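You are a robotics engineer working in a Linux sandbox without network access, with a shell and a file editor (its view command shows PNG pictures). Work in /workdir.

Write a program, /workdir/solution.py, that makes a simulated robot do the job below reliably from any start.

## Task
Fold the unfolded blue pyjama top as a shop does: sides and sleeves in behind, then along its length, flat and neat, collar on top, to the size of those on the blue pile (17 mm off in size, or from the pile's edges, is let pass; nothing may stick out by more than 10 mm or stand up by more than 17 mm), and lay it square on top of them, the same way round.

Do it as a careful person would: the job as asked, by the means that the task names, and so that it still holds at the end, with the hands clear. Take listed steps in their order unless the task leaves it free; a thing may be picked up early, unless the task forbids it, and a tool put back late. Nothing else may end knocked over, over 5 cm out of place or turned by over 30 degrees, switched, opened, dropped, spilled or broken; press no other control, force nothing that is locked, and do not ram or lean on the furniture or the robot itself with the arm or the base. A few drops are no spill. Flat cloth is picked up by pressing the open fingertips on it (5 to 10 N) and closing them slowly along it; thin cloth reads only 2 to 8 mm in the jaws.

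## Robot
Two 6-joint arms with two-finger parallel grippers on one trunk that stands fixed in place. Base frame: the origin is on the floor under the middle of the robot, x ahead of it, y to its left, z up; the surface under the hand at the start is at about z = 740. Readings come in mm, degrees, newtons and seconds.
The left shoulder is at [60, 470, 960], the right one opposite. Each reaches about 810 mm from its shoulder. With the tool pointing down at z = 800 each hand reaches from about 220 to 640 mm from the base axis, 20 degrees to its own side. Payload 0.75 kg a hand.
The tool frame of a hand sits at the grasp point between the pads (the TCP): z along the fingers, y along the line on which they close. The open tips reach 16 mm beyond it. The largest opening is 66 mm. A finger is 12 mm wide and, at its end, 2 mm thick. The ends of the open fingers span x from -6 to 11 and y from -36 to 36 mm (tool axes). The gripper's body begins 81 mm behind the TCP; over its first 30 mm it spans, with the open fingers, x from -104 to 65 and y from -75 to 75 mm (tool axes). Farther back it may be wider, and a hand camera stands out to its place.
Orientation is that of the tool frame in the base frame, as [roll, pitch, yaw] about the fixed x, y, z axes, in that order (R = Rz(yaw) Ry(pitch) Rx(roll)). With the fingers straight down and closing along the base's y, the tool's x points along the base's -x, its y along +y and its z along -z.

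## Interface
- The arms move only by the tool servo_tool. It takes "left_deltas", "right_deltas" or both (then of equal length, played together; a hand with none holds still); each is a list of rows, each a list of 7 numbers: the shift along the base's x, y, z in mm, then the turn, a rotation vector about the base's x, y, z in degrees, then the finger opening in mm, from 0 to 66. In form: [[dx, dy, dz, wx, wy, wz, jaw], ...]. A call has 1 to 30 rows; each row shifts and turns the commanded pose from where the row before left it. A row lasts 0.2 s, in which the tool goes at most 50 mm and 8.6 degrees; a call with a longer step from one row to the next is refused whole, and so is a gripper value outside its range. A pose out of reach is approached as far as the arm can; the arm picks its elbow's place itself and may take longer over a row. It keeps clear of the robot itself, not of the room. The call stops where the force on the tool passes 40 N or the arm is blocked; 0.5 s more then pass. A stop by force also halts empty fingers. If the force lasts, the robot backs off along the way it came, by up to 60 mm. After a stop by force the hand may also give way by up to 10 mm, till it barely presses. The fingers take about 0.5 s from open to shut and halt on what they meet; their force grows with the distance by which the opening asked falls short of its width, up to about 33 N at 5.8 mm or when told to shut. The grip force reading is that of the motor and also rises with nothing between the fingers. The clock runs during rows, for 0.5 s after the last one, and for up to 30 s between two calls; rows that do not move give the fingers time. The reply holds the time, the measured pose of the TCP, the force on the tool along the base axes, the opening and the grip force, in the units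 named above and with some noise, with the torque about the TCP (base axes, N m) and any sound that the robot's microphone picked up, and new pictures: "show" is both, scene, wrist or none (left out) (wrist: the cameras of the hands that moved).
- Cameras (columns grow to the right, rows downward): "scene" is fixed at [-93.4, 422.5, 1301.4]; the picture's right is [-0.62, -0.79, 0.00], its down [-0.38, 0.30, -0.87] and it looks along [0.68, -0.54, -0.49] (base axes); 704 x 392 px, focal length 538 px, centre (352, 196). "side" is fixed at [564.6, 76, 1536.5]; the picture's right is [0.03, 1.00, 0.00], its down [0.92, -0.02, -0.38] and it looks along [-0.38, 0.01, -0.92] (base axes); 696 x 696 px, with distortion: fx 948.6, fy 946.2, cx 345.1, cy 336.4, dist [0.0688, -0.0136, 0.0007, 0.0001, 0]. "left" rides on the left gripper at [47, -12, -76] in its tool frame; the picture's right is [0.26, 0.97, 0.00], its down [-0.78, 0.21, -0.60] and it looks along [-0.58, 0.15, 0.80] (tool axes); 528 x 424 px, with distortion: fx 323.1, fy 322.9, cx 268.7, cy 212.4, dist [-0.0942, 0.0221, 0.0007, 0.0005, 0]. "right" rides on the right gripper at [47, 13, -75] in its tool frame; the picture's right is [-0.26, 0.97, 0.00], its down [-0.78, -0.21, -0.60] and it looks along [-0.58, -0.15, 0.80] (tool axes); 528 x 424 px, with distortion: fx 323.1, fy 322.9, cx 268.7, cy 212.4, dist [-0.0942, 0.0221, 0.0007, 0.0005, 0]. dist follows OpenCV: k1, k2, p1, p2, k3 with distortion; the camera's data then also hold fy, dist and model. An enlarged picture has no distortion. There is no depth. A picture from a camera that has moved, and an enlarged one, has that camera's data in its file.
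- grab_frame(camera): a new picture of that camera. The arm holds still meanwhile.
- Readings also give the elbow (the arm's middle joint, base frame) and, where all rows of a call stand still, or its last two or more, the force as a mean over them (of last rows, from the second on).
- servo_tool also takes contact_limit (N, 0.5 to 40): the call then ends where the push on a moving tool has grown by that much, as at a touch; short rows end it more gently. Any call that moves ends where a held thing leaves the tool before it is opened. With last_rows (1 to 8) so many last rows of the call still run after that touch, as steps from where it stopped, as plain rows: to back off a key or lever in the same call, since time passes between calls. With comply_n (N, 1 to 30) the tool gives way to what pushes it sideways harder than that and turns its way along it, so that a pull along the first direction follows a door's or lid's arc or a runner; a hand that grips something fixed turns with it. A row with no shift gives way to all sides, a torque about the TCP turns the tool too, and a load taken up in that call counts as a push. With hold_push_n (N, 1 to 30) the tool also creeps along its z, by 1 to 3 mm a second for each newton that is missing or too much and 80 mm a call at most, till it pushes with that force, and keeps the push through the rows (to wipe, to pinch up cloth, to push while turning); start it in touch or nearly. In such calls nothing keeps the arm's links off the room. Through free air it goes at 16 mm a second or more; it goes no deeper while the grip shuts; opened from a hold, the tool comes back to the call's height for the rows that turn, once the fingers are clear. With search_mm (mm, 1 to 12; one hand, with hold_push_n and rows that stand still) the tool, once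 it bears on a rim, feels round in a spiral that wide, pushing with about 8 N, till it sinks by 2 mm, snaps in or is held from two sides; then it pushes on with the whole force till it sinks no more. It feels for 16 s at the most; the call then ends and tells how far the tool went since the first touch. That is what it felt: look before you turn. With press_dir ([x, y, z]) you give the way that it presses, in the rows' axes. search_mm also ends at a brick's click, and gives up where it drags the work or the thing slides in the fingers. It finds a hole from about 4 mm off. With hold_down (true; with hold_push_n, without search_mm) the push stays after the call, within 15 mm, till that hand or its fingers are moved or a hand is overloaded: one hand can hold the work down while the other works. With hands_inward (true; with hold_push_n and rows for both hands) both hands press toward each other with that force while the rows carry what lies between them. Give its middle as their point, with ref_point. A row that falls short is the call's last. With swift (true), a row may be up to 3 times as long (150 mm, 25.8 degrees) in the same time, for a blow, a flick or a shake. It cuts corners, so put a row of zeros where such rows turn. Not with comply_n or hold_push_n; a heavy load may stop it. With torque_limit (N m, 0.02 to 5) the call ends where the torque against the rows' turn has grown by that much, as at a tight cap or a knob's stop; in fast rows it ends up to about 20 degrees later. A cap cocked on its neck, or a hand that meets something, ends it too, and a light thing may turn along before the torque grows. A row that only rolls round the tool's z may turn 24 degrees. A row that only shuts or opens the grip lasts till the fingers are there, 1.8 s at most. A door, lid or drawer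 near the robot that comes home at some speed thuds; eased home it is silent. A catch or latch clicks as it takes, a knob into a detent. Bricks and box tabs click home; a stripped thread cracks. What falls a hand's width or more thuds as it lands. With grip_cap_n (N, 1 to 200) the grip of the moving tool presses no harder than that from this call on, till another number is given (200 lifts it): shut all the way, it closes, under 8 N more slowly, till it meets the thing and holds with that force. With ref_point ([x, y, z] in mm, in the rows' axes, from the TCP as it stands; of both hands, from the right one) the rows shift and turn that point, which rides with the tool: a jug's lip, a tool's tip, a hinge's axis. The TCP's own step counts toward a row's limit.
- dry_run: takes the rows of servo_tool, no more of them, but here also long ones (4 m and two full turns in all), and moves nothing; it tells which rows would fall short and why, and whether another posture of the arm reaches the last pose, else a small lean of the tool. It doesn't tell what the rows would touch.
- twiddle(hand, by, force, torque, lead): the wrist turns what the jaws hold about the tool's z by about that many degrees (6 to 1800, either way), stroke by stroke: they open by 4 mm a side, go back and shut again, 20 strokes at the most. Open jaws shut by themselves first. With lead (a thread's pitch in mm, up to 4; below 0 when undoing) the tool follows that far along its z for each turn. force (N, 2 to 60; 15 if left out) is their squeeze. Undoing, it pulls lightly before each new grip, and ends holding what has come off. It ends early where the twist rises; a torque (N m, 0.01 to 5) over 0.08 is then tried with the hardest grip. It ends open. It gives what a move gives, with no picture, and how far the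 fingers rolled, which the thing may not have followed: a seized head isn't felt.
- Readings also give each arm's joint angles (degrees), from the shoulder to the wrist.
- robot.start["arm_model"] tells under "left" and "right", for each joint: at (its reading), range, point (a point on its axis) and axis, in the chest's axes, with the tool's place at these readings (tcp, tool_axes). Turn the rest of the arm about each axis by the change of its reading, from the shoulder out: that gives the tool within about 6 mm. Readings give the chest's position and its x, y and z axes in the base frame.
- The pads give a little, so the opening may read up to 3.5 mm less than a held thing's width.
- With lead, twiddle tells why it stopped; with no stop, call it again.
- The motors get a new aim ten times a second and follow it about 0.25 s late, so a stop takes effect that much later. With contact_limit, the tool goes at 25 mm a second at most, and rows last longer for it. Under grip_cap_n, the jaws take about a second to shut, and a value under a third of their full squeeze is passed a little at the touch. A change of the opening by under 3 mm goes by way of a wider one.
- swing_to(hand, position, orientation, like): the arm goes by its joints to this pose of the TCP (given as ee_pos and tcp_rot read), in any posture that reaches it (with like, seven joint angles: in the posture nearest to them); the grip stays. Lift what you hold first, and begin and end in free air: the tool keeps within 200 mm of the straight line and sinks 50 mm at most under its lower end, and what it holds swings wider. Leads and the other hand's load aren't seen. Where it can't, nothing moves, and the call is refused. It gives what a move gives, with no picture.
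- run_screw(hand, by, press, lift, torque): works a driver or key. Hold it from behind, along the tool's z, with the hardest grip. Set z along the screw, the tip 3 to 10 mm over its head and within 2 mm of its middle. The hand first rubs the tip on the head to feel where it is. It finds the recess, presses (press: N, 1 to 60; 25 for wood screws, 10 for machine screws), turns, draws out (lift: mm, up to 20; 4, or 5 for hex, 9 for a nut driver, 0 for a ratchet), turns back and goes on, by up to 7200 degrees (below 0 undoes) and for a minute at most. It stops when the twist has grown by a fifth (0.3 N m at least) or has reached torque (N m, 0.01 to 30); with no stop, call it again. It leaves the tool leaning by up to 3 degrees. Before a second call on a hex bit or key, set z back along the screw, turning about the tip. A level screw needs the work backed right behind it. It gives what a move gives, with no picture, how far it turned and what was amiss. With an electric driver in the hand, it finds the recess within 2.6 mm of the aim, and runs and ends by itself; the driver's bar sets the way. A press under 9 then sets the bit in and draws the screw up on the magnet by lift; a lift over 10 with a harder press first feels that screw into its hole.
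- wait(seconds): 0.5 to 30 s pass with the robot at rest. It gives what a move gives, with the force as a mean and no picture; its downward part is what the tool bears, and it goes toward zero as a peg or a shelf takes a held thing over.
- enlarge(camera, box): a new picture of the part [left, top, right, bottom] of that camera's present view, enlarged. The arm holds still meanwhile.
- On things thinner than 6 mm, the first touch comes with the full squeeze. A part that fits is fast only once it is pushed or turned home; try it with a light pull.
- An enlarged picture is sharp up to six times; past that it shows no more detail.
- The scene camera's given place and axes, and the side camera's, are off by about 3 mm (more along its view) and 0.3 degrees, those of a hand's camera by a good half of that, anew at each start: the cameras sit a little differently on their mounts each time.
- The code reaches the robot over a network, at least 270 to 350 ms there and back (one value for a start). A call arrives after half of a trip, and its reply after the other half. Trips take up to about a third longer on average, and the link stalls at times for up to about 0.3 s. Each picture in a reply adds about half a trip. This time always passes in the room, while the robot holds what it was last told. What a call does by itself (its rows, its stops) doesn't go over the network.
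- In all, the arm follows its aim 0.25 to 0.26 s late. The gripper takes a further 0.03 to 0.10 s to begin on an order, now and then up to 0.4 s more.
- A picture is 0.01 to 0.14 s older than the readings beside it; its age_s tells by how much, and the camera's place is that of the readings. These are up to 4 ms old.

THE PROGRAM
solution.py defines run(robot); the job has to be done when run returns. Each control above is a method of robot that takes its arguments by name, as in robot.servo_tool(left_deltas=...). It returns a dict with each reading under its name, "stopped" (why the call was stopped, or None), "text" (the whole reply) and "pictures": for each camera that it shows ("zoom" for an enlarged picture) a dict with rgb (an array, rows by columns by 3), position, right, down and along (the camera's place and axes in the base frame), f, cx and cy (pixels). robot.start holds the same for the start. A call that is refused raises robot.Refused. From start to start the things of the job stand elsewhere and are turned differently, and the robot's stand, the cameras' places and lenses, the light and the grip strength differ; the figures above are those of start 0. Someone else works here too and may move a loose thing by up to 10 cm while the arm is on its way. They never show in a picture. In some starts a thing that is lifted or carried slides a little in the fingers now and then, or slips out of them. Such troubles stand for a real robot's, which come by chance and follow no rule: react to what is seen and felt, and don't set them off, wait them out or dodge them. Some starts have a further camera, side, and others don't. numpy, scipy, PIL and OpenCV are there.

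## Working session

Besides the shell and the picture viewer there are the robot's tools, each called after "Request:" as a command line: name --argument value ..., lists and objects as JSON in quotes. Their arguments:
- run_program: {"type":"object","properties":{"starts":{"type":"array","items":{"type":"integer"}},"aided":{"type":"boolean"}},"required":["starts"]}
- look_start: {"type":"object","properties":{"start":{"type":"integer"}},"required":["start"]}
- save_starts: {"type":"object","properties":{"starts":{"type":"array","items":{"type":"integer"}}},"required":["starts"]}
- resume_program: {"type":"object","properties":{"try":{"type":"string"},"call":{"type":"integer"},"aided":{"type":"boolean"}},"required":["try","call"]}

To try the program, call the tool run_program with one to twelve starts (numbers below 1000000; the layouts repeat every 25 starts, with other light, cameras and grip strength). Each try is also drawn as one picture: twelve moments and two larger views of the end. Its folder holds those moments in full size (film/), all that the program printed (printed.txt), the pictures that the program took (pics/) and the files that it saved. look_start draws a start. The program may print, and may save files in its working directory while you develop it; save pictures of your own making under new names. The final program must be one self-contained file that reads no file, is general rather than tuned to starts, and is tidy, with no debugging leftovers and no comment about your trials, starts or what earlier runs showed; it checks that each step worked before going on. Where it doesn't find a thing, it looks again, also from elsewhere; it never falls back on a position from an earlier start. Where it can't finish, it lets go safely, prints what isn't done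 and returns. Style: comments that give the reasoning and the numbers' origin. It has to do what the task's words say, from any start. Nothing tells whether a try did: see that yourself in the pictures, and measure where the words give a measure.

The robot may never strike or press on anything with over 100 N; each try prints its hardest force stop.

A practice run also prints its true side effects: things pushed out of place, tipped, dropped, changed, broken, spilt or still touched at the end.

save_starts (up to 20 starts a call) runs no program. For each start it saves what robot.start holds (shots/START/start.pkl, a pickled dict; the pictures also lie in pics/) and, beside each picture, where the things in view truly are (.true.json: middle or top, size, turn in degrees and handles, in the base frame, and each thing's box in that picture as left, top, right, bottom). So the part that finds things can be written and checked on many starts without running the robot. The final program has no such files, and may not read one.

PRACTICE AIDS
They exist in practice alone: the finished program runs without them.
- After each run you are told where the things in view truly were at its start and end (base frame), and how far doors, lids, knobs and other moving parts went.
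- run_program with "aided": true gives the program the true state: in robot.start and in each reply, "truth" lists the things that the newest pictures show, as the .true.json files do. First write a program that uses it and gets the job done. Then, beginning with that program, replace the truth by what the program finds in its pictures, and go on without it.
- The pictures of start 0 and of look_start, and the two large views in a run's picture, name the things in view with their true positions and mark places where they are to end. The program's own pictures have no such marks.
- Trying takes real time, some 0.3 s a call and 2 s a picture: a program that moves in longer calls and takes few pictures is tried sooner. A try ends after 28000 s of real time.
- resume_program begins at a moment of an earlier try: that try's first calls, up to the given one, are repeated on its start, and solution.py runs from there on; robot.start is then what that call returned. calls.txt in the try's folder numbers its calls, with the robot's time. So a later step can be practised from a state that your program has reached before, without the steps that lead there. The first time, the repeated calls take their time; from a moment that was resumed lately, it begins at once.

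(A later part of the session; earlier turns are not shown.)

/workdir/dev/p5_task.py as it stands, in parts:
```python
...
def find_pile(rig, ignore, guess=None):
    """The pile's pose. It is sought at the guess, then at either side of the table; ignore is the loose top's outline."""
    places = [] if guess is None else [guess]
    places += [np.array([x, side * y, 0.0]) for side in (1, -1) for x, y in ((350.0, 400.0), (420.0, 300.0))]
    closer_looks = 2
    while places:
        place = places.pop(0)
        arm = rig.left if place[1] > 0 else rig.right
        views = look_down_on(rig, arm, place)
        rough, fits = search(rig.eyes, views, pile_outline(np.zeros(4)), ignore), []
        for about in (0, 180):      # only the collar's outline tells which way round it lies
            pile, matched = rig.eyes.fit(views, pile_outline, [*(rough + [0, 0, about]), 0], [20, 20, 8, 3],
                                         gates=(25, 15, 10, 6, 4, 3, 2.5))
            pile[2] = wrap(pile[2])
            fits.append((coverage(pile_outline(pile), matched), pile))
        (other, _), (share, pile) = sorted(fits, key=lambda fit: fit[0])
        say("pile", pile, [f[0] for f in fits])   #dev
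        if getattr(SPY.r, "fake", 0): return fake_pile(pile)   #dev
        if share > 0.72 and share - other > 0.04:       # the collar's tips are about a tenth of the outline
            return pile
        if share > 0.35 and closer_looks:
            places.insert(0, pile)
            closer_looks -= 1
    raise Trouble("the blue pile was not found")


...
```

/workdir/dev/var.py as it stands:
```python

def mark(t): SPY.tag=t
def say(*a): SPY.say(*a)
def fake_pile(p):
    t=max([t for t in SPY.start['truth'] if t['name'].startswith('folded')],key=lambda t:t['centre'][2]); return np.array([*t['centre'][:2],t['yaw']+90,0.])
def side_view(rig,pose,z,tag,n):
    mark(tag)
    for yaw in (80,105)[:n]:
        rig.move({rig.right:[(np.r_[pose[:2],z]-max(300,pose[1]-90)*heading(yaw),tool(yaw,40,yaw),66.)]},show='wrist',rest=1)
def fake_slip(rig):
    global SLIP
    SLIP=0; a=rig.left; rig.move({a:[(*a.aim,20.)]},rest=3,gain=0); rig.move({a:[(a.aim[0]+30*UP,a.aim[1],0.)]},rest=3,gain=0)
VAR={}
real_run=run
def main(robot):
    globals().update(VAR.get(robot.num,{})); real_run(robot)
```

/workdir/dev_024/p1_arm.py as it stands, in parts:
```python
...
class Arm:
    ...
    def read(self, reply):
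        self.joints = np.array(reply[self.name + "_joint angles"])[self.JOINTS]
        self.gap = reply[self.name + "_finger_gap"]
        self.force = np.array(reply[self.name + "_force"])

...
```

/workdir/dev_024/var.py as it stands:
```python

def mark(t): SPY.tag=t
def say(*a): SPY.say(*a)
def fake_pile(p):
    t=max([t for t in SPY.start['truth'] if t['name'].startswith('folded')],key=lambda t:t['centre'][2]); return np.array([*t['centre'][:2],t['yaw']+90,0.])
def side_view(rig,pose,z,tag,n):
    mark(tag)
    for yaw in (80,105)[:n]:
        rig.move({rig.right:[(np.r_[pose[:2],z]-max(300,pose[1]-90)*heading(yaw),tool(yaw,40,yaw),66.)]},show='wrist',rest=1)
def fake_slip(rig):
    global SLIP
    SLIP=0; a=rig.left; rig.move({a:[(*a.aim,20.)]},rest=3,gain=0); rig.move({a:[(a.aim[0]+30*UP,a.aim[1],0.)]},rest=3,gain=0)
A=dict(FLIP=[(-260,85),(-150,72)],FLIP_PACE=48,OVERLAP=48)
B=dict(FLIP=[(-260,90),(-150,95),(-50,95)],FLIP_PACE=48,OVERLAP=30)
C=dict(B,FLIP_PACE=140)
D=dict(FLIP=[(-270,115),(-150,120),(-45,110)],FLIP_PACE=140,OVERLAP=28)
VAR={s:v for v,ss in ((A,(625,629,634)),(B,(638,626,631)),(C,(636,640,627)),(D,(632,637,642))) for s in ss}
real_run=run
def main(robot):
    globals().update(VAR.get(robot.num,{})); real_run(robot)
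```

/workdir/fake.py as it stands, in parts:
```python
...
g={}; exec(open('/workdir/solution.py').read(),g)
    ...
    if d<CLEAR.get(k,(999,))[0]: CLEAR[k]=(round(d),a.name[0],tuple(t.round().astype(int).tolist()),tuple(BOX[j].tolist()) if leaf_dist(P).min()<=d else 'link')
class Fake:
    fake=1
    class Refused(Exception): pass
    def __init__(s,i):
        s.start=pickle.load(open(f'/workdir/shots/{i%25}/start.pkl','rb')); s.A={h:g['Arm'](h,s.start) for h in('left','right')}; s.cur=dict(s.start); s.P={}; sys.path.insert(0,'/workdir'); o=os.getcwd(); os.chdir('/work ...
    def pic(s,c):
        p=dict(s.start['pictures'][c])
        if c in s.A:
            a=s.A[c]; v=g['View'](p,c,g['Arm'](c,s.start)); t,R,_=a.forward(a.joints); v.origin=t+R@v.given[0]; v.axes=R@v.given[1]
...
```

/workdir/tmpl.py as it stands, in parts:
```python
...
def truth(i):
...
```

```bash
cd /workdir && grep -n "fake\|truth" dev/p[1-5]*.py; python3 - <<'E'
import re
s=open('dev/p5_task.py').read()
s=s.replace('''        if getattr(SPY.r, "fake", 0): return fake_pile(pile)   #dev\n''','')
open('dev/p5_task.py','w').write(s)
v=open('dev/var.py').read()
a=v.index('def fake_pile'); b=v.index('def side_view'); v=v[:a]+v[b:]
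open('dev/var.py','w').write(v)
f=open('fake.py').read()
f=f.replace("class Fake:","""def _pile(rig,ignore,guess=None):
    t=max([t for t in g['SPY'].start['truth'] if t['name'].startswith('folded')],key=lambda t:t['centre'][2]); p=np.array([*t['centre'][:2],t['yaw']+90,0.])
    g['look_down_on'](rig,rig.left,np.array([350.,400,0]) if guess is None else p); return p
g['find_pile']=_pile
class Fake:""",1)
open('fake.py','w').write(f)
E
grep -n "fake\|truth" dev/p[1-5]*.py dev/var.py
cat > t_pv.py <<'E'
import glob,re,sys,pickle,numpy as np
from tmpl import truth
np.set_printoptions(precision=1,suppress=True,linewidth=200)
E_=[];S=[]
for run in sys.argv[1:]:
  for d in sorted(glob.glob(f'runs/{run}_start*')):
    s=int(d.split('start')[1]); t=truth(s%25)[1][0]; tp=np.r_[t['centre'][:2],t['yaw']+90]
    for k,l in enumerate([l for l in open(d+'/log.txt') if l.startswith('pile [')]):
        a,b=re.findall(r'\[(.*?)\]',l)[:2]; p=np.array(a.split(),float); sh=sorted(map(float,b.split(',')))
        e=np.r_[p[:3]-tp,p[3]]; E_.append(e); S.append([sh[1],sh[1]-sh[0]])
        if abs(e[:2]).max()>4.5 or abs(e[2])>2 or sh[1]<.76 or sh[1]-sh[0]<.06: print(run,s,s%25,k,e,np.round(sh,2).tolist())
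E_=np.array(E_); ok=np.abs(E_[:,2])<20; print(len(E_),'mean',E_[ok].mean(0),'sd',E_[ok].std(0)); print(np.round(np.percentile(S,[0,5,50],axis=0),2).tolist())
E
python3 t_pv.py 020 021 022 023 024 025
```

```text
dev/p5_task.py:180:        if getattr(SPY.r, "fake", 0): return fake_pile(pile)   #dev
dev/p5_task.py:398:    if SLIP: fake_slip(rig)   #dev
dev/p5_task.py:397:    if SLIP: fake_slip(rig)   #dev
dev/var.py:8:def fake_slip(rig):
020 525 0 0 [-4.   4.7 -1.6 -0.2] [0.73, 0.81]
020 525 0 1 [-3.1  4.6 -0.9 -0.7] [0.78, 0.89]
020 530 5 0 [11.9 -4.  -1.2 -0.5] [0.85, 0.97]
020 530 5 1 [11.7 -4.1 -1.4 -0.1] [0.84, 0.97]
020 534 9 0 [-6.7  6.1  0.1 -0.4] [0.83, 0.95]
020 534 9 1 [-6.2  6.1 -0.2 -0.4] [0.83, 0.95]
020 536 11 0 [ 6.3 -0.8 -0.6 -0.1] [0.85, 0.97]
020 536 11 1 [ 6.3 -1.1 -0.8 -0.2] [0.84, 0.96]
020 542 17 0 [-3.9  6.5  0.  -0.7] [0.79, 0.92]
020 542 17 1 [-4.8  6.5  0.2 -0.5] [0.82, 0.94]
021 550 0 0 [-1.2  4.7 -1.6 -0.2] [0.69, 0.81]
021 555 5 0 [11.6 -4.1 -1.1 -0. ] [0.85, 0.97]
021 555 5 1 [12.  -3.6 -1.3  0.1] [0.85, 0.96]
021 556 6 0 [ 5.3 -4.6 -1.2  0.1] [0.82, 0.96]
021 556 6 1 [ 5.4 -5.  -1.2 -0.2] [0.83, 0.95]
021 558 8 0 [-5.2  4.6 -0.1  0.3] [0.84, 0.97]
021 561 11 0 [ 7.7 -1.3 -0.3  0. ] [0.85, 0.96]
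021 566 16 0 [ 5.7 -2.1 -2.  -0.7] [0.71, 0.85]
021 566 16 1 [ 5.7 -0.2 -2.  -0.2] [0.82, 0.95]
021 573 23 0 [-4.6  5.9  0.3 -0.1] [0.81, 0.94]
022 575 0 0 [ 0.2  4.7 -1.7 -0.2] [0.7, 0.82]
022 575 0 1 [ 1.1  6.  -0.8 -0.6] [0.82, 0.95]
022 579 4 0 [-8.6 -0.5 -0.9 -0.1] [0.83, 0.95]
022 579 4 1 [-8.4 -0.5 -1.  -0. ] [0.81, 0.94]
022 580 5 0 [12.5 -3.7 -1.1 -0.4] [0.85, 0.96]
022 580 5 1 [11.9 -3.7 -1.3 -0. ] [0.85, 0.95]
022 582 7 0 [ 4.6  0.  -0.9 -0.8] [0.86, 0.94]
022 582 7 1 [ 4.9  0.1 -1.  -0.6] [0.82, 0.94]
022 583 8 0 [-6.6  5.1  0.  -0.3] [0.81, 0.94]
022 583 8 1 [-5.5  4.  -0.7 -0.7] [0.82, 0.95]
022 589 14 0 [-7.1  0.9  0.3 -0.4] [0.79, 0.92]
022 589 14 1 [-6.4 -0.9 -0.7 -0.6] [0.84, 0.95]
022 599 24 1 [-5.1  1.6 -0.6 -0.2] [0.83, 0.95]
023 600 0 0 [-5.6  4.2 -1.5 -0.4] [0.7, 0.81]
023 600 0 1 [-4.9  4.8 -0.7 -0.7] [0.81, 0.93]
023 601 1 0 [-4.1  4.7 -0.1 -0.2] [0.84, 0.95]
023 601 1 1 [-5.   4.5 -0.3 -0.2] [0.8, 0.94]
023 601 1 2 [-5.1  4.4 -0.3 -0.2] [0.85, 0.94]
023 604 4 0 [-7.8 -0.4 -1.1 -0.1] [0.83, 0.94]
023 604 4 1 [-7.5 -0.4 -1.2 -0.1] [0.83, 0.94]
023 606 6 0 [ 4.5 -5.7 -1.5  0. ] [0.84, 0.96]
023 606 6 1 [ 4.4 -5.6 -1.4 -0. ] [0.85, 0.96]
023 607 7 0 [ 5.6  1.1 -1.  -0.9] [0.84, 0.95]
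023 607 7 1 [ 4.7  1.2 -1.  -0.8] [0.83, 0.94]
023 609 9 0 [-6.3  6.  -0.2 -0.5] [0.84, 0.94]
023 609 9 1 [-5.9  5.7 -0.3 -0.4] [0.83, 0.94]
023 611 11 0 [ 5.9 -0.6 -0.1 -0.3] [0.81, 0.93]
023 611 11 1 [ 6.4 -0.8 -0.9 -0.3] [0.85, 0.95]
023 612 12 0 [-10.2   4.8   0.4  -0.8] [0.69, 0.87]
023 612 12 1 [-11.4   5.7   0.3  -0.4] [0.83, 0.94]
023 617 17 0 [-4.4  5.1  0.  -1. ] [0.81, 0.93]
024 625 0 0 [-1.   4.9 -1.7 -0.2] [0.71, 0.8]
024 625 0 1 [-0.2  6.2 -0.8 -0.4] [0.82, 0.94]
024 629 4 0 [-7.  -0.8 -0.9  0.4] [0.83, 0.95]
024 629 4 1 [-6.8 -0.5 -1.   0.3] [0.81, 0.94]
024 631 6 0 [ 4.3 -4.7 -1.5  0.3] [0.84, 0.97]
024 631 6 1 [ 4.5 -4.9 -1.4  0.3] [0.83, 0.96]
024 632 7 0 [ 6.   0.9 -0.7 -1.1] [0.85, 0.96]
024 632 7 1 [ 5.2  1.1 -0.9 -0.9] [0.83, 0.96]
024 634 9 0 [-6.4  8.  -0.3 -0.5] [0.81, 0.95]
024 634 9 1 [-7.7  7.4 -0.3 -0.5] [0.82, 0.94]
024 637 12 0 [-10.5   4.4   0.3  -0.5] [0.7, 0.87]
024 637 12 1 [-12.1   4.7   0.4  -0.3] [0.84, 0.96]
024 638 13 0 [-5.   1.1 -0.4 -1.2] [0.84, 0.95]
024 638 13 1 [-5.9  1.4 -0.3 -1.1] [0.84, 0.96]
024 642 17 0 [-3.8  5.9  0.2 -0.6] [0.81, 0.93]
024 642 17 1 [-4.1  6.5  0.2 -0.4] [0.82, 0.95]
025 655 5 0 [12.5 -5.  -1.2 -0.2] [0.84, 0.95]
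025 658 8 0 [-4.7  4.5 -0.4 -0.2] [0.88, 0.98]
025 664 14 0 [-5.8  0.9  0.4 -0.3] [0.8, 0.92]
025 666 16 0 [ 5.1 -1.1 -2.1 -0.7] [0.71, 0.84]
025 673 23 0 [-3.2  6.5  0.6 -0.1] [0.81, 0.93]
126 mean [-0.6  1.1 -0.6 -0.3] sd [5.4 3.3 0.6 0.4]
[[0.8, 0.08], [0.85, 0.1], [0.95, 0.12]]
```

```bash
cd /workdir && ls && cat mk.sh && wc -l dev/*.py && cat dev/p5_task.py
```

```text
__pycache__
camfit.py
colors.py
dev
dev_020
dev_021
dev_022
dev_023
dev_024
ev.py
fake.py
fin.py
geo.py
jerr.py
jf4.py
jf5.py
jfit.py
jfit2.py
jfit3.py
kfit.py
leaflets.json
mk.sh
mont.py
mos.py
off.py
pics
pk.py
plan.py
pv.py
runs
sh.py
sh2.py
sheet.py
shots
shw.py
solution.py
st.py
start0
summ.py
sv.py
sv2.py
sv3.py
t_bfit.py
t_bfit2.py
t_bias.py
t_bite.py
t_cal.py
t_chk.py
t_col.py
t_fl.py
t_hang.py
t_hem.py
t_hem2.py
t_model.py
t_oth.py
t_pile.py
t_pv.py
t_shape.py
t_sq.py
t_tap.py
tips.py
tips2.py
tmpl.py
tr.py
#!/bin/bash
cd /workdir; cat dev/p1_arm.py dev/p2_vision.py dev/p3_shapes.py dev/p4_motion.py $(for f in "$@"; do echo dev/$f.py; done) dev/dbg.py > solution.py; python3 -m py_compile solution.py; date
    53 dev/dbg.py
    21 dev/e1.py
    16 dev/e2.py
    73 dev/e3.py
   127 dev/e4.py
   153 dev/e5.py
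   170 dev/e6.py
   161 dev/e7.py
   179 dev/e8.py
   203 dev/e9.py
    23 dev/kin.py
    50 dev/lib0.py
   154 dev/p1_arm.py
   224 dev/p2_vision.py
   127 dev/p3_shapes.py
    83 dev/p4_motion.py
   612 dev/p5_task.py
    20 dev/t1.py
    15 dev/t2.py
    14 dev/var.py
  2478 total


# ---------------------------------------------------------------- hands on cloth

HOLDING = 1.2       # mm in the jaws: empty ones read under 1, a pinched sleeve 2 to 3, the folded top 7 to 12


class Pinch:
    """A grip on an edge: the inner finger holds the cloth down at a spot while the outer one scoops the edge up."""

    def __init__(self, spot, outward, axes, width, more_lean=0.0):
        self.spot, self.outward, self.axes, self.width, self.more_lean = spot, outward, axes, width, more_lean

    def at(self, shut=0.0, height=0.0):
        """The hand's (tip, axes, jaw), this share of the way shut, with the lower fingertip this high over the spot."""
        axes = turn(shut * self.more_lean * np.cross(UP, self.outward)) @ self.axes
        jaw, across = self.width * (1 - shut), axes[:, 1] * np.sign(axes[:, 1] @ self.outward)
        return self.spot + (jaw / 2 + 1) * across * [1, 1, -1] + height * UP, axes, jaw


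def hover(rig, pinches, heights):
    """Come over the spots by stages, each of which takes out more of the arms' error; gives the hands' views."""
    mark("hover")   #dev
    for height in heights:
        views = rig.move({arm: [pinch.at(0, height)] for arm, pinch in pinches.items()},
                         show="wrist" if height == heights[-1] else "none", rest=1, gain=0.8)
    return views


def close_on(rig, pinches, force, steps):
    """Press the open fingertips down and shut them slowly, the hands moving so that the inner finger stays put."""
    mark("down")   #dev
    rig.move({arm: [pinch.at(0, 6)] for arm, pinch in pinches.items()}, pace=15, rest=1, gain=0)
    mark("press")   #dev
    # The push must be complete before the fingers shut, as the tool then sinks no farther: that takes 2 s.
    misses = {arm: (arm.pose()[0] - pinch.at()[0]) * [0.8, 0.8, 0] for arm, pinch in pinches.items()}
    rig.press({arm: [(pinch.at()[0] + misses[arm], pinch.axes, pinch.width)] + [pinch.at()] * 10
               for arm, pinch in pinches.items()}, force)
    mark("close")   #dev
    rig.press({arm: [pinch.at(shut) for shut in np.linspace(0, 1, steps + 1)] for arm, pinch in pinches.items()}, force)
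    late = [arm for arm in pinches if arm.gap > 15]     # a gripper is slow to begin now and then
    if late:
        rig.press({arm: [pinches[arm].at(1)] * 5 for arm in late}, force)


def grip(rig, pinches, force, least_gap, steps=4):
    """Pinch from hovering. Gives the pinches that caught less than least_gap; those hands have let go and risen."""
    try:
        close_on(rig, pinches, force, steps)
        failed = {arm: pinch for arm, pinch in pinches.items() if not least_gap <= arm.gap <= 18.0}
    except Stopped:
        failed = dict(pinches)
    if failed:      # the outer finger goes back the way it came, so that the edge falls flat
        mark("letgo")   #dev
        rig.move({arm: [pinch.at(0.5, 10), pinch.at(0, 10)] for arm, pinch in failed.items()}, pace=15, rest=1, gain=0)
        rig.move({arm: [pinch.at(0, 55)] for arm, pinch in failed.items()}, rest=1)
    return failed


def clear_hands(rig):
    """Lower whatever is held till it lies, open, and lift the hands off it."""
    mark("clear")   #dev
    low = rig.eyes.table + PILE_HEIGHT + 15     # clear of the pile, and too low for anything to fall
    for arm in rig.arms:
        arm.aim = arm.pose()
    holding = [arm for arm in rig.arms if arm.jaw == 0 and arm.gap >= HOLDING]
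    if holding:
        rig.move({arm: [(np.minimum(arm.aim[0], [np.inf, np.inf, low]), arm.aim[1], 0.0)] for arm in holding}, pace=25, gain=0)
    rig.move({arm: [(*arm.aim, 40.0)] for arm in rig.arms}, rest=3, gain=0)
    rig.move({arm: [(np.maximum(arm.aim[0], [-np.inf, -np.inf, low + 100]), arm.aim[1], 40.0)] for arm in rig.arms}, pace=25)


def slide(rig, pose, goal, spot, outline=None, spread=2.0, lean=0.0):
    """Slide cloth over the table from one pose to another, under the shut fingertips of both hands.

    The fingertips press on the spot (u, v) of the cloth's own frame and on its mirror image, and part
    by a little so that the cloth between them stays smooth; near together, the wrists must lean apart.
    With an outline, the hands look first and leave the cloth alone if it is no longer there.
    """
    pose = np.array(pose[:3])
    shift = np.r_[goal[:2] - pose[:2], wrap(goal[2] - pose[2])]

    def tip(arm, share, height=0.0):
        return place_points([spot[0], arm.side * (spot[1] + spread * share), rig.eyes.table + height], pose + shift * share)

    # Far out, the wrists lean straight back: leaning sideways, they would near what stands beside the top.
    axes = {arm: arm.within_reach(tip(arm, 1), arm.within_reach(tip(arm, 0), tool(0, lean, -arm.side * 90), 0.0), 0.0)
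            for arm in rig.arms}
    mark("reach")   #dev
    views = rig.move({arm: [(tip(arm, 0, 70), axes[arm], 0.0)] for arm in rig.arms}, rest=1, gain=0.8,
                     show="none" if outline is None else "both")
    if outline is not None: say("  misplaced", misplaced(rig.eyes, views, outline))   #dev
    if outline is not None and misplaced(rig.eyes, views, outline) > MOVED:
        return
    rig.move({arm: [(tip(arm, 0, 10), axes[arm], 0.0)] for arm in rig.arms}, pace=30, rest=1)
    count = min(int(max(np.linalg.norm(tip(arm, 1) - tip(arm, 0)) for arm in rig.arms) / 14) + 2, 24)
    mark("slide")   #dev
    # Six rows at rest let the push grow; 4 N is enough to take both layers along.
    rig.press({arm: [(tip(arm, share), axes[arm], 0.0) for share in np.r_[np.zeros(6), np.linspace(0, 1, count + 1)]]
               for arm in rig.arms}, 4.0)
    rig.move({arm: [(arm.aim[0] + 60 * UP, axes[arm], 0.0)] for arm in rig.arms}, rest=1)


# ---------------------------------------------------------------- looking round

def lookout(arm, x=330.0, y=190.0, z=1020.0):
    """A pose from which the hand's camera sees the middle of the table, with the hand well clear of it."""
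    return np.array([x, arm.side * y, z]), tool(-arm.side * 35, 10, -arm.side * 90), WIDE_OPEN


def survey(rig, *place):
    return rig.move({arm: [lookout(arm, *place)] for arm in rig.arms}, show="both", rest=1) + rig.grab("side")


def calibrate(rig):
    """Find the top, and with it the errors of arms and cameras: all views must show it in the same place."""
    mark("calibrate")   #dev
    eyes, views = rig.eyes, rig.eyes.views(rig.robot.start)
    unknown = eyes.errors.copy(), eyes.certainty.copy()
    for aside in (-25.0, -110.0, 60.0):     # the middle of the table first, then either side of it
        # Poses that differ in height and turn tell the joints' errors apart.
        for x, y, z, yaw, lean in ((270, 140, 1150, 15, 0), (330, 160, 860, 50, 0), (430, 160, 900, 20, -15)):
            views += rig.move({arm: [(np.array([x, arm.side * y + aside, z]), tool(-arm.side * yaw, lean), WIDE_OPEN)]
                               for arm in rig.arms}, show="wrist", rest=1)
        guess = search(eyes, views, top_outline(np.zeros(5)))
        top, matched = eyes.fit(views, top_outline, [*guess, 0, 0], [50, 50, 10, 0.4, 0.4],
                                gates=(60, 60, 45, 30, 20, 12, 8, 5, 4, 3, 3), calibrate=True)
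        top[2], outline = wrap(top[2]), top_outline(top)
        say("top", top, coverage(outline, matched), max(misplaced(eyes, [view], outline) for view in views), eyes.table, eyes.cameras)   #dev
        if coverage(outline, matched) > 0.7 and max(misplaced(eyes, [view], outline) for view in views) < MOVED:
            for arm in rig.arms:
                arm.aim = arm.pose()
            return top
        eyes.errors, eyes.certainty = unknown[0].copy(), unknown[1].copy()
        views = rig.grab("scene", "side")
    raise Trouble("no unfolded blue top was found")


def locate(rig, outline, guess, spread, ignore, what, views=None):
    """Fit an outline near a guess. Where it isn't there, search the table for it, then look again from higher up."""
    for place in ((), (270.0, 150.0, 1140.0)):
        views = views or survey(rig, *place)
        for searching in (False, True):
            start = np.array(guess, float)
            if searching:
                start[:3] = search(rig.eyes, views, outline(np.r_[0, 0, 0, start[3:]]), ignore,
                                   start[2] + np.arange(-45, 46, 5))
            numbers, matched = rig.eyes.fit(views, outline, start, spread, gates=(40, 28, 18, 12, 8, 5, 4))
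            say(what.split()[-1] + "?", numbers, round(coverage(outline(numbers), matched), 2), round(misplaced(rig.eyes, views, outline(numbers)), 2))   #dev
            if coverage(outline(numbers), matched) > 0.55 and misplaced(rig.eyes, views, outline(numbers)) < MOVED:
                return numbers, views
        views = None
    raise Trouble(what + " is not to be seen lying flat")


def look_down_on(rig, arm, pose):
    """From 380 mm up, leaned so that the camera looks straight down past the fingers."""
    yaw = np.clip(pose[2], -40.0, 40.0)
    return rig.move({arm: [(place_points([-10, -20 * arm.side, 1120], [*pose[:2], yaw]), tool(yaw, -17, yaw), WIDE_OPEN)]},
                    show="wrist", rest=1)


def find_pile(rig, ignore, guess=None):
    """The pile's pose. It is sought at the guess, then at either side of the table; ignore is the loose top's outline."""
    places = [] if guess is None else [guess]
    places += [np.array([x, side * y, 0.0]) for side in (1, -1) for x, y in ((350.0, 400.0), (420.0, 300.0))]
    closer_looks = 2
    while places:
        place = places.pop(0)
        arm = rig.left if place[1] > 0 else rig.right
        views = look_down_on(rig, arm, place)
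        rough, fits = search(rig.eyes, views, pile_outline(np.zeros(4)), ignore), []
        for about in (0, 180):      # only the collar's outline tells which way round it lies
            pile, matched = rig.eyes.fit(views, pile_outline, [*(rough + [0, 0, about]), 0], [20, 20, 8, 3],
                                         gates=(25, 15, 10, 6, 4, 3, 2.5))
            pile[2] = wrap(pile[2])
            fits.append((coverage(pile_outline(pile), matched), pile))
        (other, _), (share, pile) = sorted(fits, key=lambda fit: fit[0])
        say("pile", pile, [f[0] for f in fits])   #dev
        if share > 0.72 and share - other > 0.04:       # the collar's tips are about a tenth of the outline
            return pile
        if share > 0.35 and closer_looks:
            places.insert(0, pile)
            closer_looks -= 1
    raise Trouble("the blue pile was not found")


# ---------------------------------------------------------------- laying the top out

HEM_X = 702.0       # with the hem here, the shoulders can be lifted and drawn back without nearing the robot's stand
SLEEVE_TIP = (-337.0, 260.0)        # the cuff's outer corner in HALF_TOP


def working_place(top, pile):
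    """Where the top is folded: straight ahead, 25 to 50 mm toward the free side, its sleeve 43 mm clear of the pile."""
    side, slope = np.sign(pile[1]), np.radians(pile[2])
    pile_edge = abs(pile[1]) - FOLDED[1] / 2 / np.cos(slope) + side * np.tan(slope) * (HEM_X + SLEEVE_TIP[0] - pile[0])
    aside = min(np.clip(side * place_points([-175, 0], top)[1], -50, -25), pile_edge - SLEEVE_TIP[1] - 43)
    return np.array([max(HEM_X, top[0] + 5), side * aside, top[2] - np.clip(top[2], -30, 30), *top[3:]])


def find_top(rig, guess, pile):
    mark("survey0")   #dev
    return locate(rig, top_outline, guess, [15, 15, 4, 0.01, 0.01], pile_outline(pile), "the unfolded top")


def square_up(rig, top, pile):
    """Bring the flat top to its working place. Gives its pose there.

    Cloth that is pushed rucks up ahead of the finger, so the top is only ever drawn: forward by its
    middle, which turns and shifts it, and then 8 mm more from near the hem, which smooths it. One
    that lies too far out for that is first drawn back by its shoulders.
    """
    for _ in range(3):
        if top[0] + 115 * abs(np.sin(np.radians(top[2]))) > HEM_X + 20:
            goal = top - [top[0] - HEM_X + 50, 0, top[2] / 2, 0, 0]
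            slide(rig, top, goal, (-370, 115), top_outline(top))
            top = find_top(rig, goal, pile)[0]
        goal = working_place(top, pile)
        slide(rig, top, goal, (-175, 115), top_outline(top))
        top, views = find_top(rig, goal, pile)
        lower_sides = np.isin(np.arange(21), (0, 19, 20))       # the hem and the seams that rise from it
        hem_end = rig.eyes.fit(views, top_outline, top, [10, 10, 3, 0.01, 0.01], use=lower_sides)[0]
        say("  hem end", hem_end - top)   #dev
        goal[0] = max(goal[0], top[0]) + 8
        SPY.goal = goal   #dev
        slide(rig, hem_end, goal, (-80, 138), top_outline(top))
        top = find_top(rig, goal, pile)[0]
        say("squared", top, goal)   #dev
        if top[0] > HEM_X - 10 and abs(place_points([-175, 0], top)[1] - goal[1]) < 20 and abs(top[2]) < 5:
            return top
    raise Trouble("the top could not be laid straight")


# ---------------------------------------------------------------- folding the sides in

SLEEVE_BITE = 26.0      # deep enough for the outer finger to scoop up both layers of the cuff
FOLD_V = 90.0           # the fold line: half the pile's width, less what the roll bulges beyond it
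FOLD_DU = -26.0         # the cuff is laid this much nearer the collar, which draws the side in down to the hem


def sleeve_pinch(rig, arm, top, tip):
    return Pinch(place_points([tip[0], arm.side * (tip[1] - SLEEVE_BITE), rig.eyes.table], top),
                 heading(top[2] + arm.side * 90), tool(top[2]), SLEEVE_BITE + 14)


def aim_at_sleeves(rig, top):
    """Hover over both cuffs. Gives the pinches, or None if the top has gone from under the hands."""
    views = hover(rig, {arm: sleeve_pinch(rig, arm, top, SLEEVE_TIP) for arm in rig.arms}, (90, 40))
    if misplaced(rig.eyes, views, top_outline(top)) > MOVED:
< truncated lines 339-434 >
...er_axes(arm, yaw, pitch, twist):
    """Jaws that close along the strip. The wrists lean apart, or the two hands would meet."""
    return turn(pitch * heading(yaw - 90)) @ tool(yaw + arm.side * (90 - twist), 17, yaw - arm.side * 90)


def take_shoulders(rig, strip):
    """Pinch both shoulders. Gives where on the strip each hand holds, or None if the strip has gone from under them."""
    holds, empty = {}, rig.arms
    for deeper, least_gap in ((0, 2.0), (6, 2.0), (12, HOLDING)):       # at the last try a thin hold will do
        pinches = {}
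        for arm in empty:
            half = strip[5 if arm.side > 0 else 8]
            holds[arm] = np.array([shoulder_line(half) + SHOULDER_BITE + deeper, arm.side * (half - 15), rig.eyes.table])
            axes = turn(-arm.side * 15 * UP) @ shoulder_axes(arm, strip[2], 6, 0)       # square to the shoulder's slope
            pinches[arm] = Pinch(place_points(holds[arm], strip), heading(strip[2] + 180), axes, SHOULDER_BITE + deeper + 16)
        views = hover(rig, pinches, (45,) if deeper else (100, 45))
        if not deeper and misplaced(rig.eyes, views, strip_outline(strip)) > MOVED:
            return None
        empty = grip(rig, pinches, 7.0, least_gap)
        if not empty:
            return holds
    raise Trouble("a shoulder could not be picked up")


def find_hem(rig, views, strip):
    """The pose of the hem's end of a strip that has been drawn toward the robot."""
    us = np.arange(-290.0, 20.0, 3.0)
    plan = rig.eyes.plan(views, place_points([[(u, v, rig.eyes.table + FLAT_HEIGHT) for u in us] for v in (-30, 0, 30)], strip))
    end = us[np.cumsum(plan.sum(axis=0)).argmax()]      # most cloth before it and most table after it
    guess = [*place_points([end, 0.3 * (strip[3] - strip[6])], strip), strip[2], *(strip[3:5] + strip[6:8]) / 2]
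    hem, matched = rig.eyes.fit(views, lower_outline, guess, [6, 8, 2.0, 3, 3], gates=(25, 20, 12, 8, 5, 4),
                                use=np.arange(6) != 2)
    say("hem", hem, np.array(guess), end, len(matched))   #dev
    return hem


def turn_over(rig, strip, holds, side):
    """Lift the held shoulders, draw the hem within reach, and lay the upper half over the lower. Gives the hem's pose."""
    arms, (start, middle, _) = rig.arms, np.mean(list(holds.values()), axis=0)
    span = holds[rig.left][1] - middle

    def at(arm, pose, along, height, pitch, twist, across=0.0, jaw=0.0):
        tip = place_points([along, arm.side * span + across, rig.eyes.table + height], pose)
        return tip, arm.within_reach(tip, shoulder_axes(arm, pose[2], pitch, twist), pose[2] - arm.side * 90), jaw

    mark("raise")   #dev
    # Back and 160 mm up brings the hem some 200 mm nearer, and leaves the sleeves lying on the slope.
    views = rig.move({arm: [(place_points(holds[arm], strip) + 35 * UP, arm.aim[1], 0.0),
                            at(arm, strip, start - 43, 120, 12, 25, middle),
                            at(arm, strip, DRAWN_X - strip[0], 160, 12, 25, middle)]
                      for arm in arms}, pace=35, show="both", rest=1) + rig.grab("side")
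    if SLIP: fake_slip(rig)   #dev
    if min(arm.gap for arm in arms) < HOLDING:
        raise Stopped("a shoulder has slipped")
    hem = find_hem(rig, views, strip)
    lay, end = np.r_[place_points([0, LAY_SHIFT * side], hem), hem[2]], HALF_TOP[:, 0].min() - start + OVERLAP
    mark("flip")   #dev
    # Done briskly, the turn is over before the lower half begins to slide.
    rig.move({arm: [at(arm, lay, *point, pitch, twist) for point, pitch, twist in zip(TURN_WAY, (8, 4, 2), (8, -8, -20))]
              + [at(arm, lay, end - 3, LAY_HEIGHT + 20, 0, -25)] for arm in arms}, pace=140, gain=0.7)
    mark("lay")   #dev
    rig.move({arm: [at(arm, lay, end, LAY_HEIGHT, 0, -25)] for arm in arms}, pace=15, rest=1, gain=0)
    mark("open2")   #dev
    # The hands go on by half the opening; then the open fingers sweep the pinched edge forward till it falls flat.
    rig.move({arm: [at(arm, lay, end + 14, LAY_HEIGHT, 3, -25, arm.side * 6.3, 30.0)] for arm in arms}, pace=6, rest=1, gain=0)
    mark("sweep")   #dev
    rig.move({arm: [at(arm, lay, end + 14 + 42 * share, LAY_HEIGHT - 3, 3 + 10 * share, -25, arm.side * 6.3, 30.0)
                    for share in (0.2, 1.0)] for arm in arms}, pace=10, gain=0)
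    mark("up2")   #dev
    # The hands come back before they turn, so that they swing clear of what stands beside the top.
    rig.move({arm: [(arm.aim[0] + step, arm.aim[1], 30.0) for step in ([0, 0, 70], [-170, arm.side * 25, 130])]
              for arm in arms}, pace=30)
    return hem


def find_packet(rig, guess, pile):
    packet, views = locate(rig, packet_outline, [*guess[:3], *FOLDED], [25, 10, 4, 20, 15], pile_outline(pile), "the folded top")
    say("packet", packet)   #dev
    return packet, views


def straighten(rig, hem, pile):
    """Look at the folded top. If it is short or askew, slide the shoulders, where they lie on the table beyond the hem."""
    mark("survey2")   #dev
    packet, views = find_packet(rig, [*place_points([-80, 0], hem), hem[2]], pile)
    collar = rig.eyes.fit(views, collar_outline, [*place_points([packet[3] / 2 - 17, 0], packet), packet[2], FOLD_V],
                          [15, 15, 6, 5], gates=(25, 15, 10, 7, 5, 4), use=np.arange(11) != 5)[0]
    line = LAY_SHIFT * np.sign(pile[1]) / 2
    beyond, aside = own_points(collar, hem) - [0, line]
    say("collar", np.array([beyond, aside, collar[2] - hem[2], collar[3]]))   #dev
    short = FOLDED[0] - packet[3]
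    if (abs(aside) < 12 and short < 10) or abs(aside) > 35:     # beyond 35 mm, it is the fit that is off
        return packet
    goal = np.r_[place_points([beyond + np.clip(short, 3, 18), line], hem), collar[2] - np.degrees(aside / FOLDED[0])]
    slide(rig, collar, goal, (-10, 68), spread=4.0, lean=17)
    mark("survey2")   #dev
    return find_packet(rig, packet, pile)[0]


def fold_lengthwise(rig, strip, pile):
    """Fold the strip so that the front of its upper half comes on top. Gives the folded top's pose and size."""
    home = strip.copy()
    for _ in range(3):
        holds = take_shoulders(rig, strip)
        try:
            if holds:
                hem = turn_over(rig, strip, holds, np.sign(pile[1]))
                return straighten(rig, hem, pile)
        except Stopped:
            pass
        # The strip has been moved, or has slipped: drawn by its hem, it lies flat again.
        clear_hands(rig)
        hem = find_hem(rig, survey(rig), strip) if holds else find_strip(rig, strip, pile)
        slide(rig, hem, home, (-60 if hem[0] < home[0] else -330, 62), lean=17)
        strip = find_strip(rig, home, pile)
    raise Trouble("the shoulders could not be laid over")


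# ---------------------------------------------------------------- onto the pile

CARRY_U = 6.0           # the top hangs straight from here, its collar's end being the lighter one
CARRY_BITE = 41.0       # deep enough for the outer finger to get under the lower half as well
CARRY_BACK = 11.0       # drawn over the pile, the top comes to lie this much toward its collar
# The held side's way across the pile's middle line and its height: high enough to lift the trailing
# side off the table, so that it does not push the pile, then down to where the hold lies on the top.
CARRY_WAY = [(-80, 125), (-20, 145), (30, 125), (53, 97), (68, 57)]
WRIST_ROOM = 650.0      # to the side of the robot's middle; the wall stands at 700
PATS = [(-10, 30), (-10, 66), (55, 30)]


def carry_pose(rig, arm, pose, across, height, along=0.0, lean=22.0):
    """The carrying hand over a top with this pose; across counts toward the side that it holds."""
    return (place_points([CARRY_U + along, arm.side * across, rig.eyes.table + height], pose),
            tool(pose[2], lean, pose[2] - arm.side * 90), 0.0)


def put_down(rig, arm, pose):
    """Lower the held side to this pose, open so that only the outer finger moves, and draw that out from under it."""
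    rig.move({arm: [pose]}, pace=25, rest=1, gain=0)
    tip, axes = arm.aim
    outward = heading(angle_of(-pose[1][:, 2]))
    steeper = turn(10 * np.cross(outward, UP)) @ axes
    mark("open3")   #dev
    # The outer finger of the leaning hand sinks as it opens; 5 mm up keeps it off the pile.
    rig.move({arm: [(tip + 18 * outward + 5 * UP, axes, 50.0)]}, pace=10, rest=2, gain=0)
    rig.move({arm: [(tip + 38 * outward + 25 * UP, steeper, 50.0), (tip + 45 * outward + 80 * UP, steeper, 50.0)]}, pace=15)


def take_packet(rig, arm, packet, bite):
    """Pinch the folded top's side through both halves and lift that side. False if that failed, and the hand is free."""
    pose = np.r_[place_points([(FOLDED[0] - packet[3]) / 2, 0], packet), packet[2]]     # the fold is what gets lined up
    across = packet[4] / 2 - bite
    # Leaning in, and more so as it shuts, the outer finger slides under the lower half like a spatula.
    spot, axes, _ = carry_pose(rig, arm, pose, across, 0, lean=16)
    pinch = {arm: Pinch(spot, heading(pose[2] + arm.side * 90), axes, min(bite + 18.5, WIDE_OPEN), more_lean=16)}
    views = hover(rig, pinch, (110, 55))
    say("  misplaced", misplaced(rig.eyes, views, packet_outline(packet)))   #dev
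    if misplaced(rig.eyes, views, packet_outline(packet)) > 2 * MOVED or grip(rig, pinch, 8.0, 5.0, steps=6):
        return False
    mark("hang")   #dev
    views = rig.move({arm: [carry_pose(rig, arm, pose, across - 4, 30, lean=30), carry_pose(rig, arm, pose, across - 26, 80)]},
                     pace=30, rest=1, show="wrist")
    # The jaws cannot tell if the lower half was missed, but then there is still cloth on the table below them.
    us, vs = np.meshgrid(np.arange(8.0, 19.0, 2.0), np.arange(0.0, 15.0, 2.0))
    below = place_points(np.dstack([CARRY_U + us, arm.side * (across + vs), np.full_like(us, rig.eyes.table + 8)]), pose)
    say("  left below", (rig.eyes.plan(views, below) > 0.5).mean(), (rig.eyes.plan(views, below) < -0.5).mean())   #dev
    if arm.gap > 3.8 and (rig.eyes.plan(views, below) > 0.5).mean() < 0.5:
        return True
    put_down(rig, arm, carry_pose(rig, arm, pose, across + 8, 22, lean=32))
    return False


def lay_on_pile(rig, arm, pile):
    """Draw the held top up over the pile's side and lay it down. False if it had to be left on the table."""
    beside = carry_pose(rig, arm, pile, -165, 75, -CARRY_BACK)
    beside[0][0] = max(beside[0][0], 305)       # the fold stays clear of the table's near edge
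    mark("bring")   #dev
    views = rig.move({arm: [beside]}, pace=40, gain=0.8, show="wrist")
    say("  pile misplaced", misplaced(rig.eyes, views, pile_outline(pile)))   #dev
    if misplaced(rig.eyes, views, pile_outline(pile)) > 2 * MOVED or arm.gap < 3.8:
        put_down(rig, arm, (beside[0] - 53 * UP, beside[1], 0.0))
        return False
    # The more the hand leans as it lets go, the flatter the pinched side falls.
    room = (WRIST_ROOM - abs(pile[1]) - CARRY_WAY[-1][0]) / arm.HAND
    lean = float(np.clip(np.degrees(np.arcsin(np.clip(room, 0.0, 1.0))), 20, 36))
    way = [carry_pose(rig, arm, pile, *point, CARRY_BACK * (share - 1), 22 + (lean - 22) * share)
           for point, share in zip(CARRY_WAY, (0, 0, 0.3, 0.7, 1))]
    mark("lay3")   #dev
    rig.move({arm: way[:1]}, pace=40, gain=0.8)
    rig.move({arm: way[1:-1]}, pace=25, gain=0)
    put_down(rig, arm, way[-1])
    return True


def pat_flat(rig, arm, pile):
    """Press down the hump that the pinch leaves. The pile slides easily, so the fingers go only straight down and up."""
    for along, jaw in PATS:
        mark(f"t_{PATS.index((along, jaw))}")   #dev
        above, down = ((place_points([along, arm.side * CARRY_WAY[-1][0], rig.eyes.table + PILE_HEIGHT + height], pile),
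                        tool(pile[2] + arm.side * 90), jaw) for height in (62, 9))
        rig.move({arm: [above]}, rest=1)
        try:
            rig.move({arm: [down, down, above]}, pace=15, gain=0)
        except Stopped:
            rig.move({arm: [above]})


def stack(rig, packet, pile):
    """Take the folded top to the pile and lay it on top. Gives the hand that did it, and the pile's pose."""
    arm, other = (rig.left, rig.right) if pile[1] > 0 else (rig.right, rig.left)
    for attempt in range(4):
        rig.move({other: [lookout(other, 280, 300, 1000)]})
        mark("pile2")   #dev
        pile = find_pile(rig, packet_outline(packet), pile)
        try:
            if take_packet(rig, arm, packet, CARRY_BITE + 2 * attempt) and lay_on_pile(rig, arm, pile):
                mark("pile1"); look_down_on(rig, arm, pile)   #dev
                pat_flat(rig, arm, pile)
                return arm, pile
        except Stopped:
            pass
        clear_hands(rig)
        mark("survey3")   #dev
        packet = find_packet(rig, packet, pile)[0]
    raise Trouble("the folded top could not be carried to the pile")


def inspect(rig, arm, pile):
    """Look down on the pile, with the hands clear, and measure the top that now lies on it."""
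    mark("pile3")   #dev
    views = look_down_on(rig, arm, pile)
    laid, matched = rig.eyes.fit(views, lambda numbers: packet_outline(numbers, PILE_HEIGHT), [*pile[:3], *FOLDED],
                                 [20, 20, 5, 15, 15], gates=(30, 20, 12, 8, 5))
    outline = packet_outline(laid, PILE_HEIGHT)
    say('placed', np.r_[own_points(laid, pile), laid[2] - pile[2], laid[3:]], 'cov', coverage(outline, matched), misplaced(rig.eyes, views, outline))   #dev
    side_view(rig, pile, 800, "s_pile", 1)   #dev
    if coverage(outline, matched) < 0.55 or misplaced(rig.eyes, views, outline) > MOVED:
        raise Trouble("the top does not lie neatly on the pile")
    corners = own_points(outline, pile)
    edges = np.abs(np.r_[corners.max(axis=0), -corners.min(axis=0)] - np.tile(FOLDED, 2) / 2).max()
    report = f"it measures {laid[3]:.0f} by {laid[4]:.0f} mm, its edges within {edges:.0f} mm of the pile's"
    if max(edges, *np.abs(laid[3:] - FOLDED)) > 17:     # what the task lets pass
        raise Trouble(report)
    return report


def run(robot):
    rig = Rig(robot)
    undone = ["folding the sides in", "folding along the length", "laying the top square on the pile"]
    try:
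        top = calibrate(rig)
        mark("pile0")   #dev
        pile = find_pile(rig, top_outline(top))
        strip = fold_sides(rig, top, pile)
        undone.pop(0)
        packet = fold_lengthwise(rig, strip, pile)
        undone.pop(0)
        print(f"The folded top lies on the pile: {inspect(rig, *stack(rig, packet, pile))}.")
    except (Trouble, robot.Refused) as trouble:
        say(traceback.format_exc())   #dev
        print(f"Not done: {'; '.join(undone)} ({trouble}).")
        for _ in range(2):      # after a stop the robot backs off, so a second try goes through
            try:
                clear_hands(rig)
                break
            except (Stopped, robot.Refused):
                continue
```

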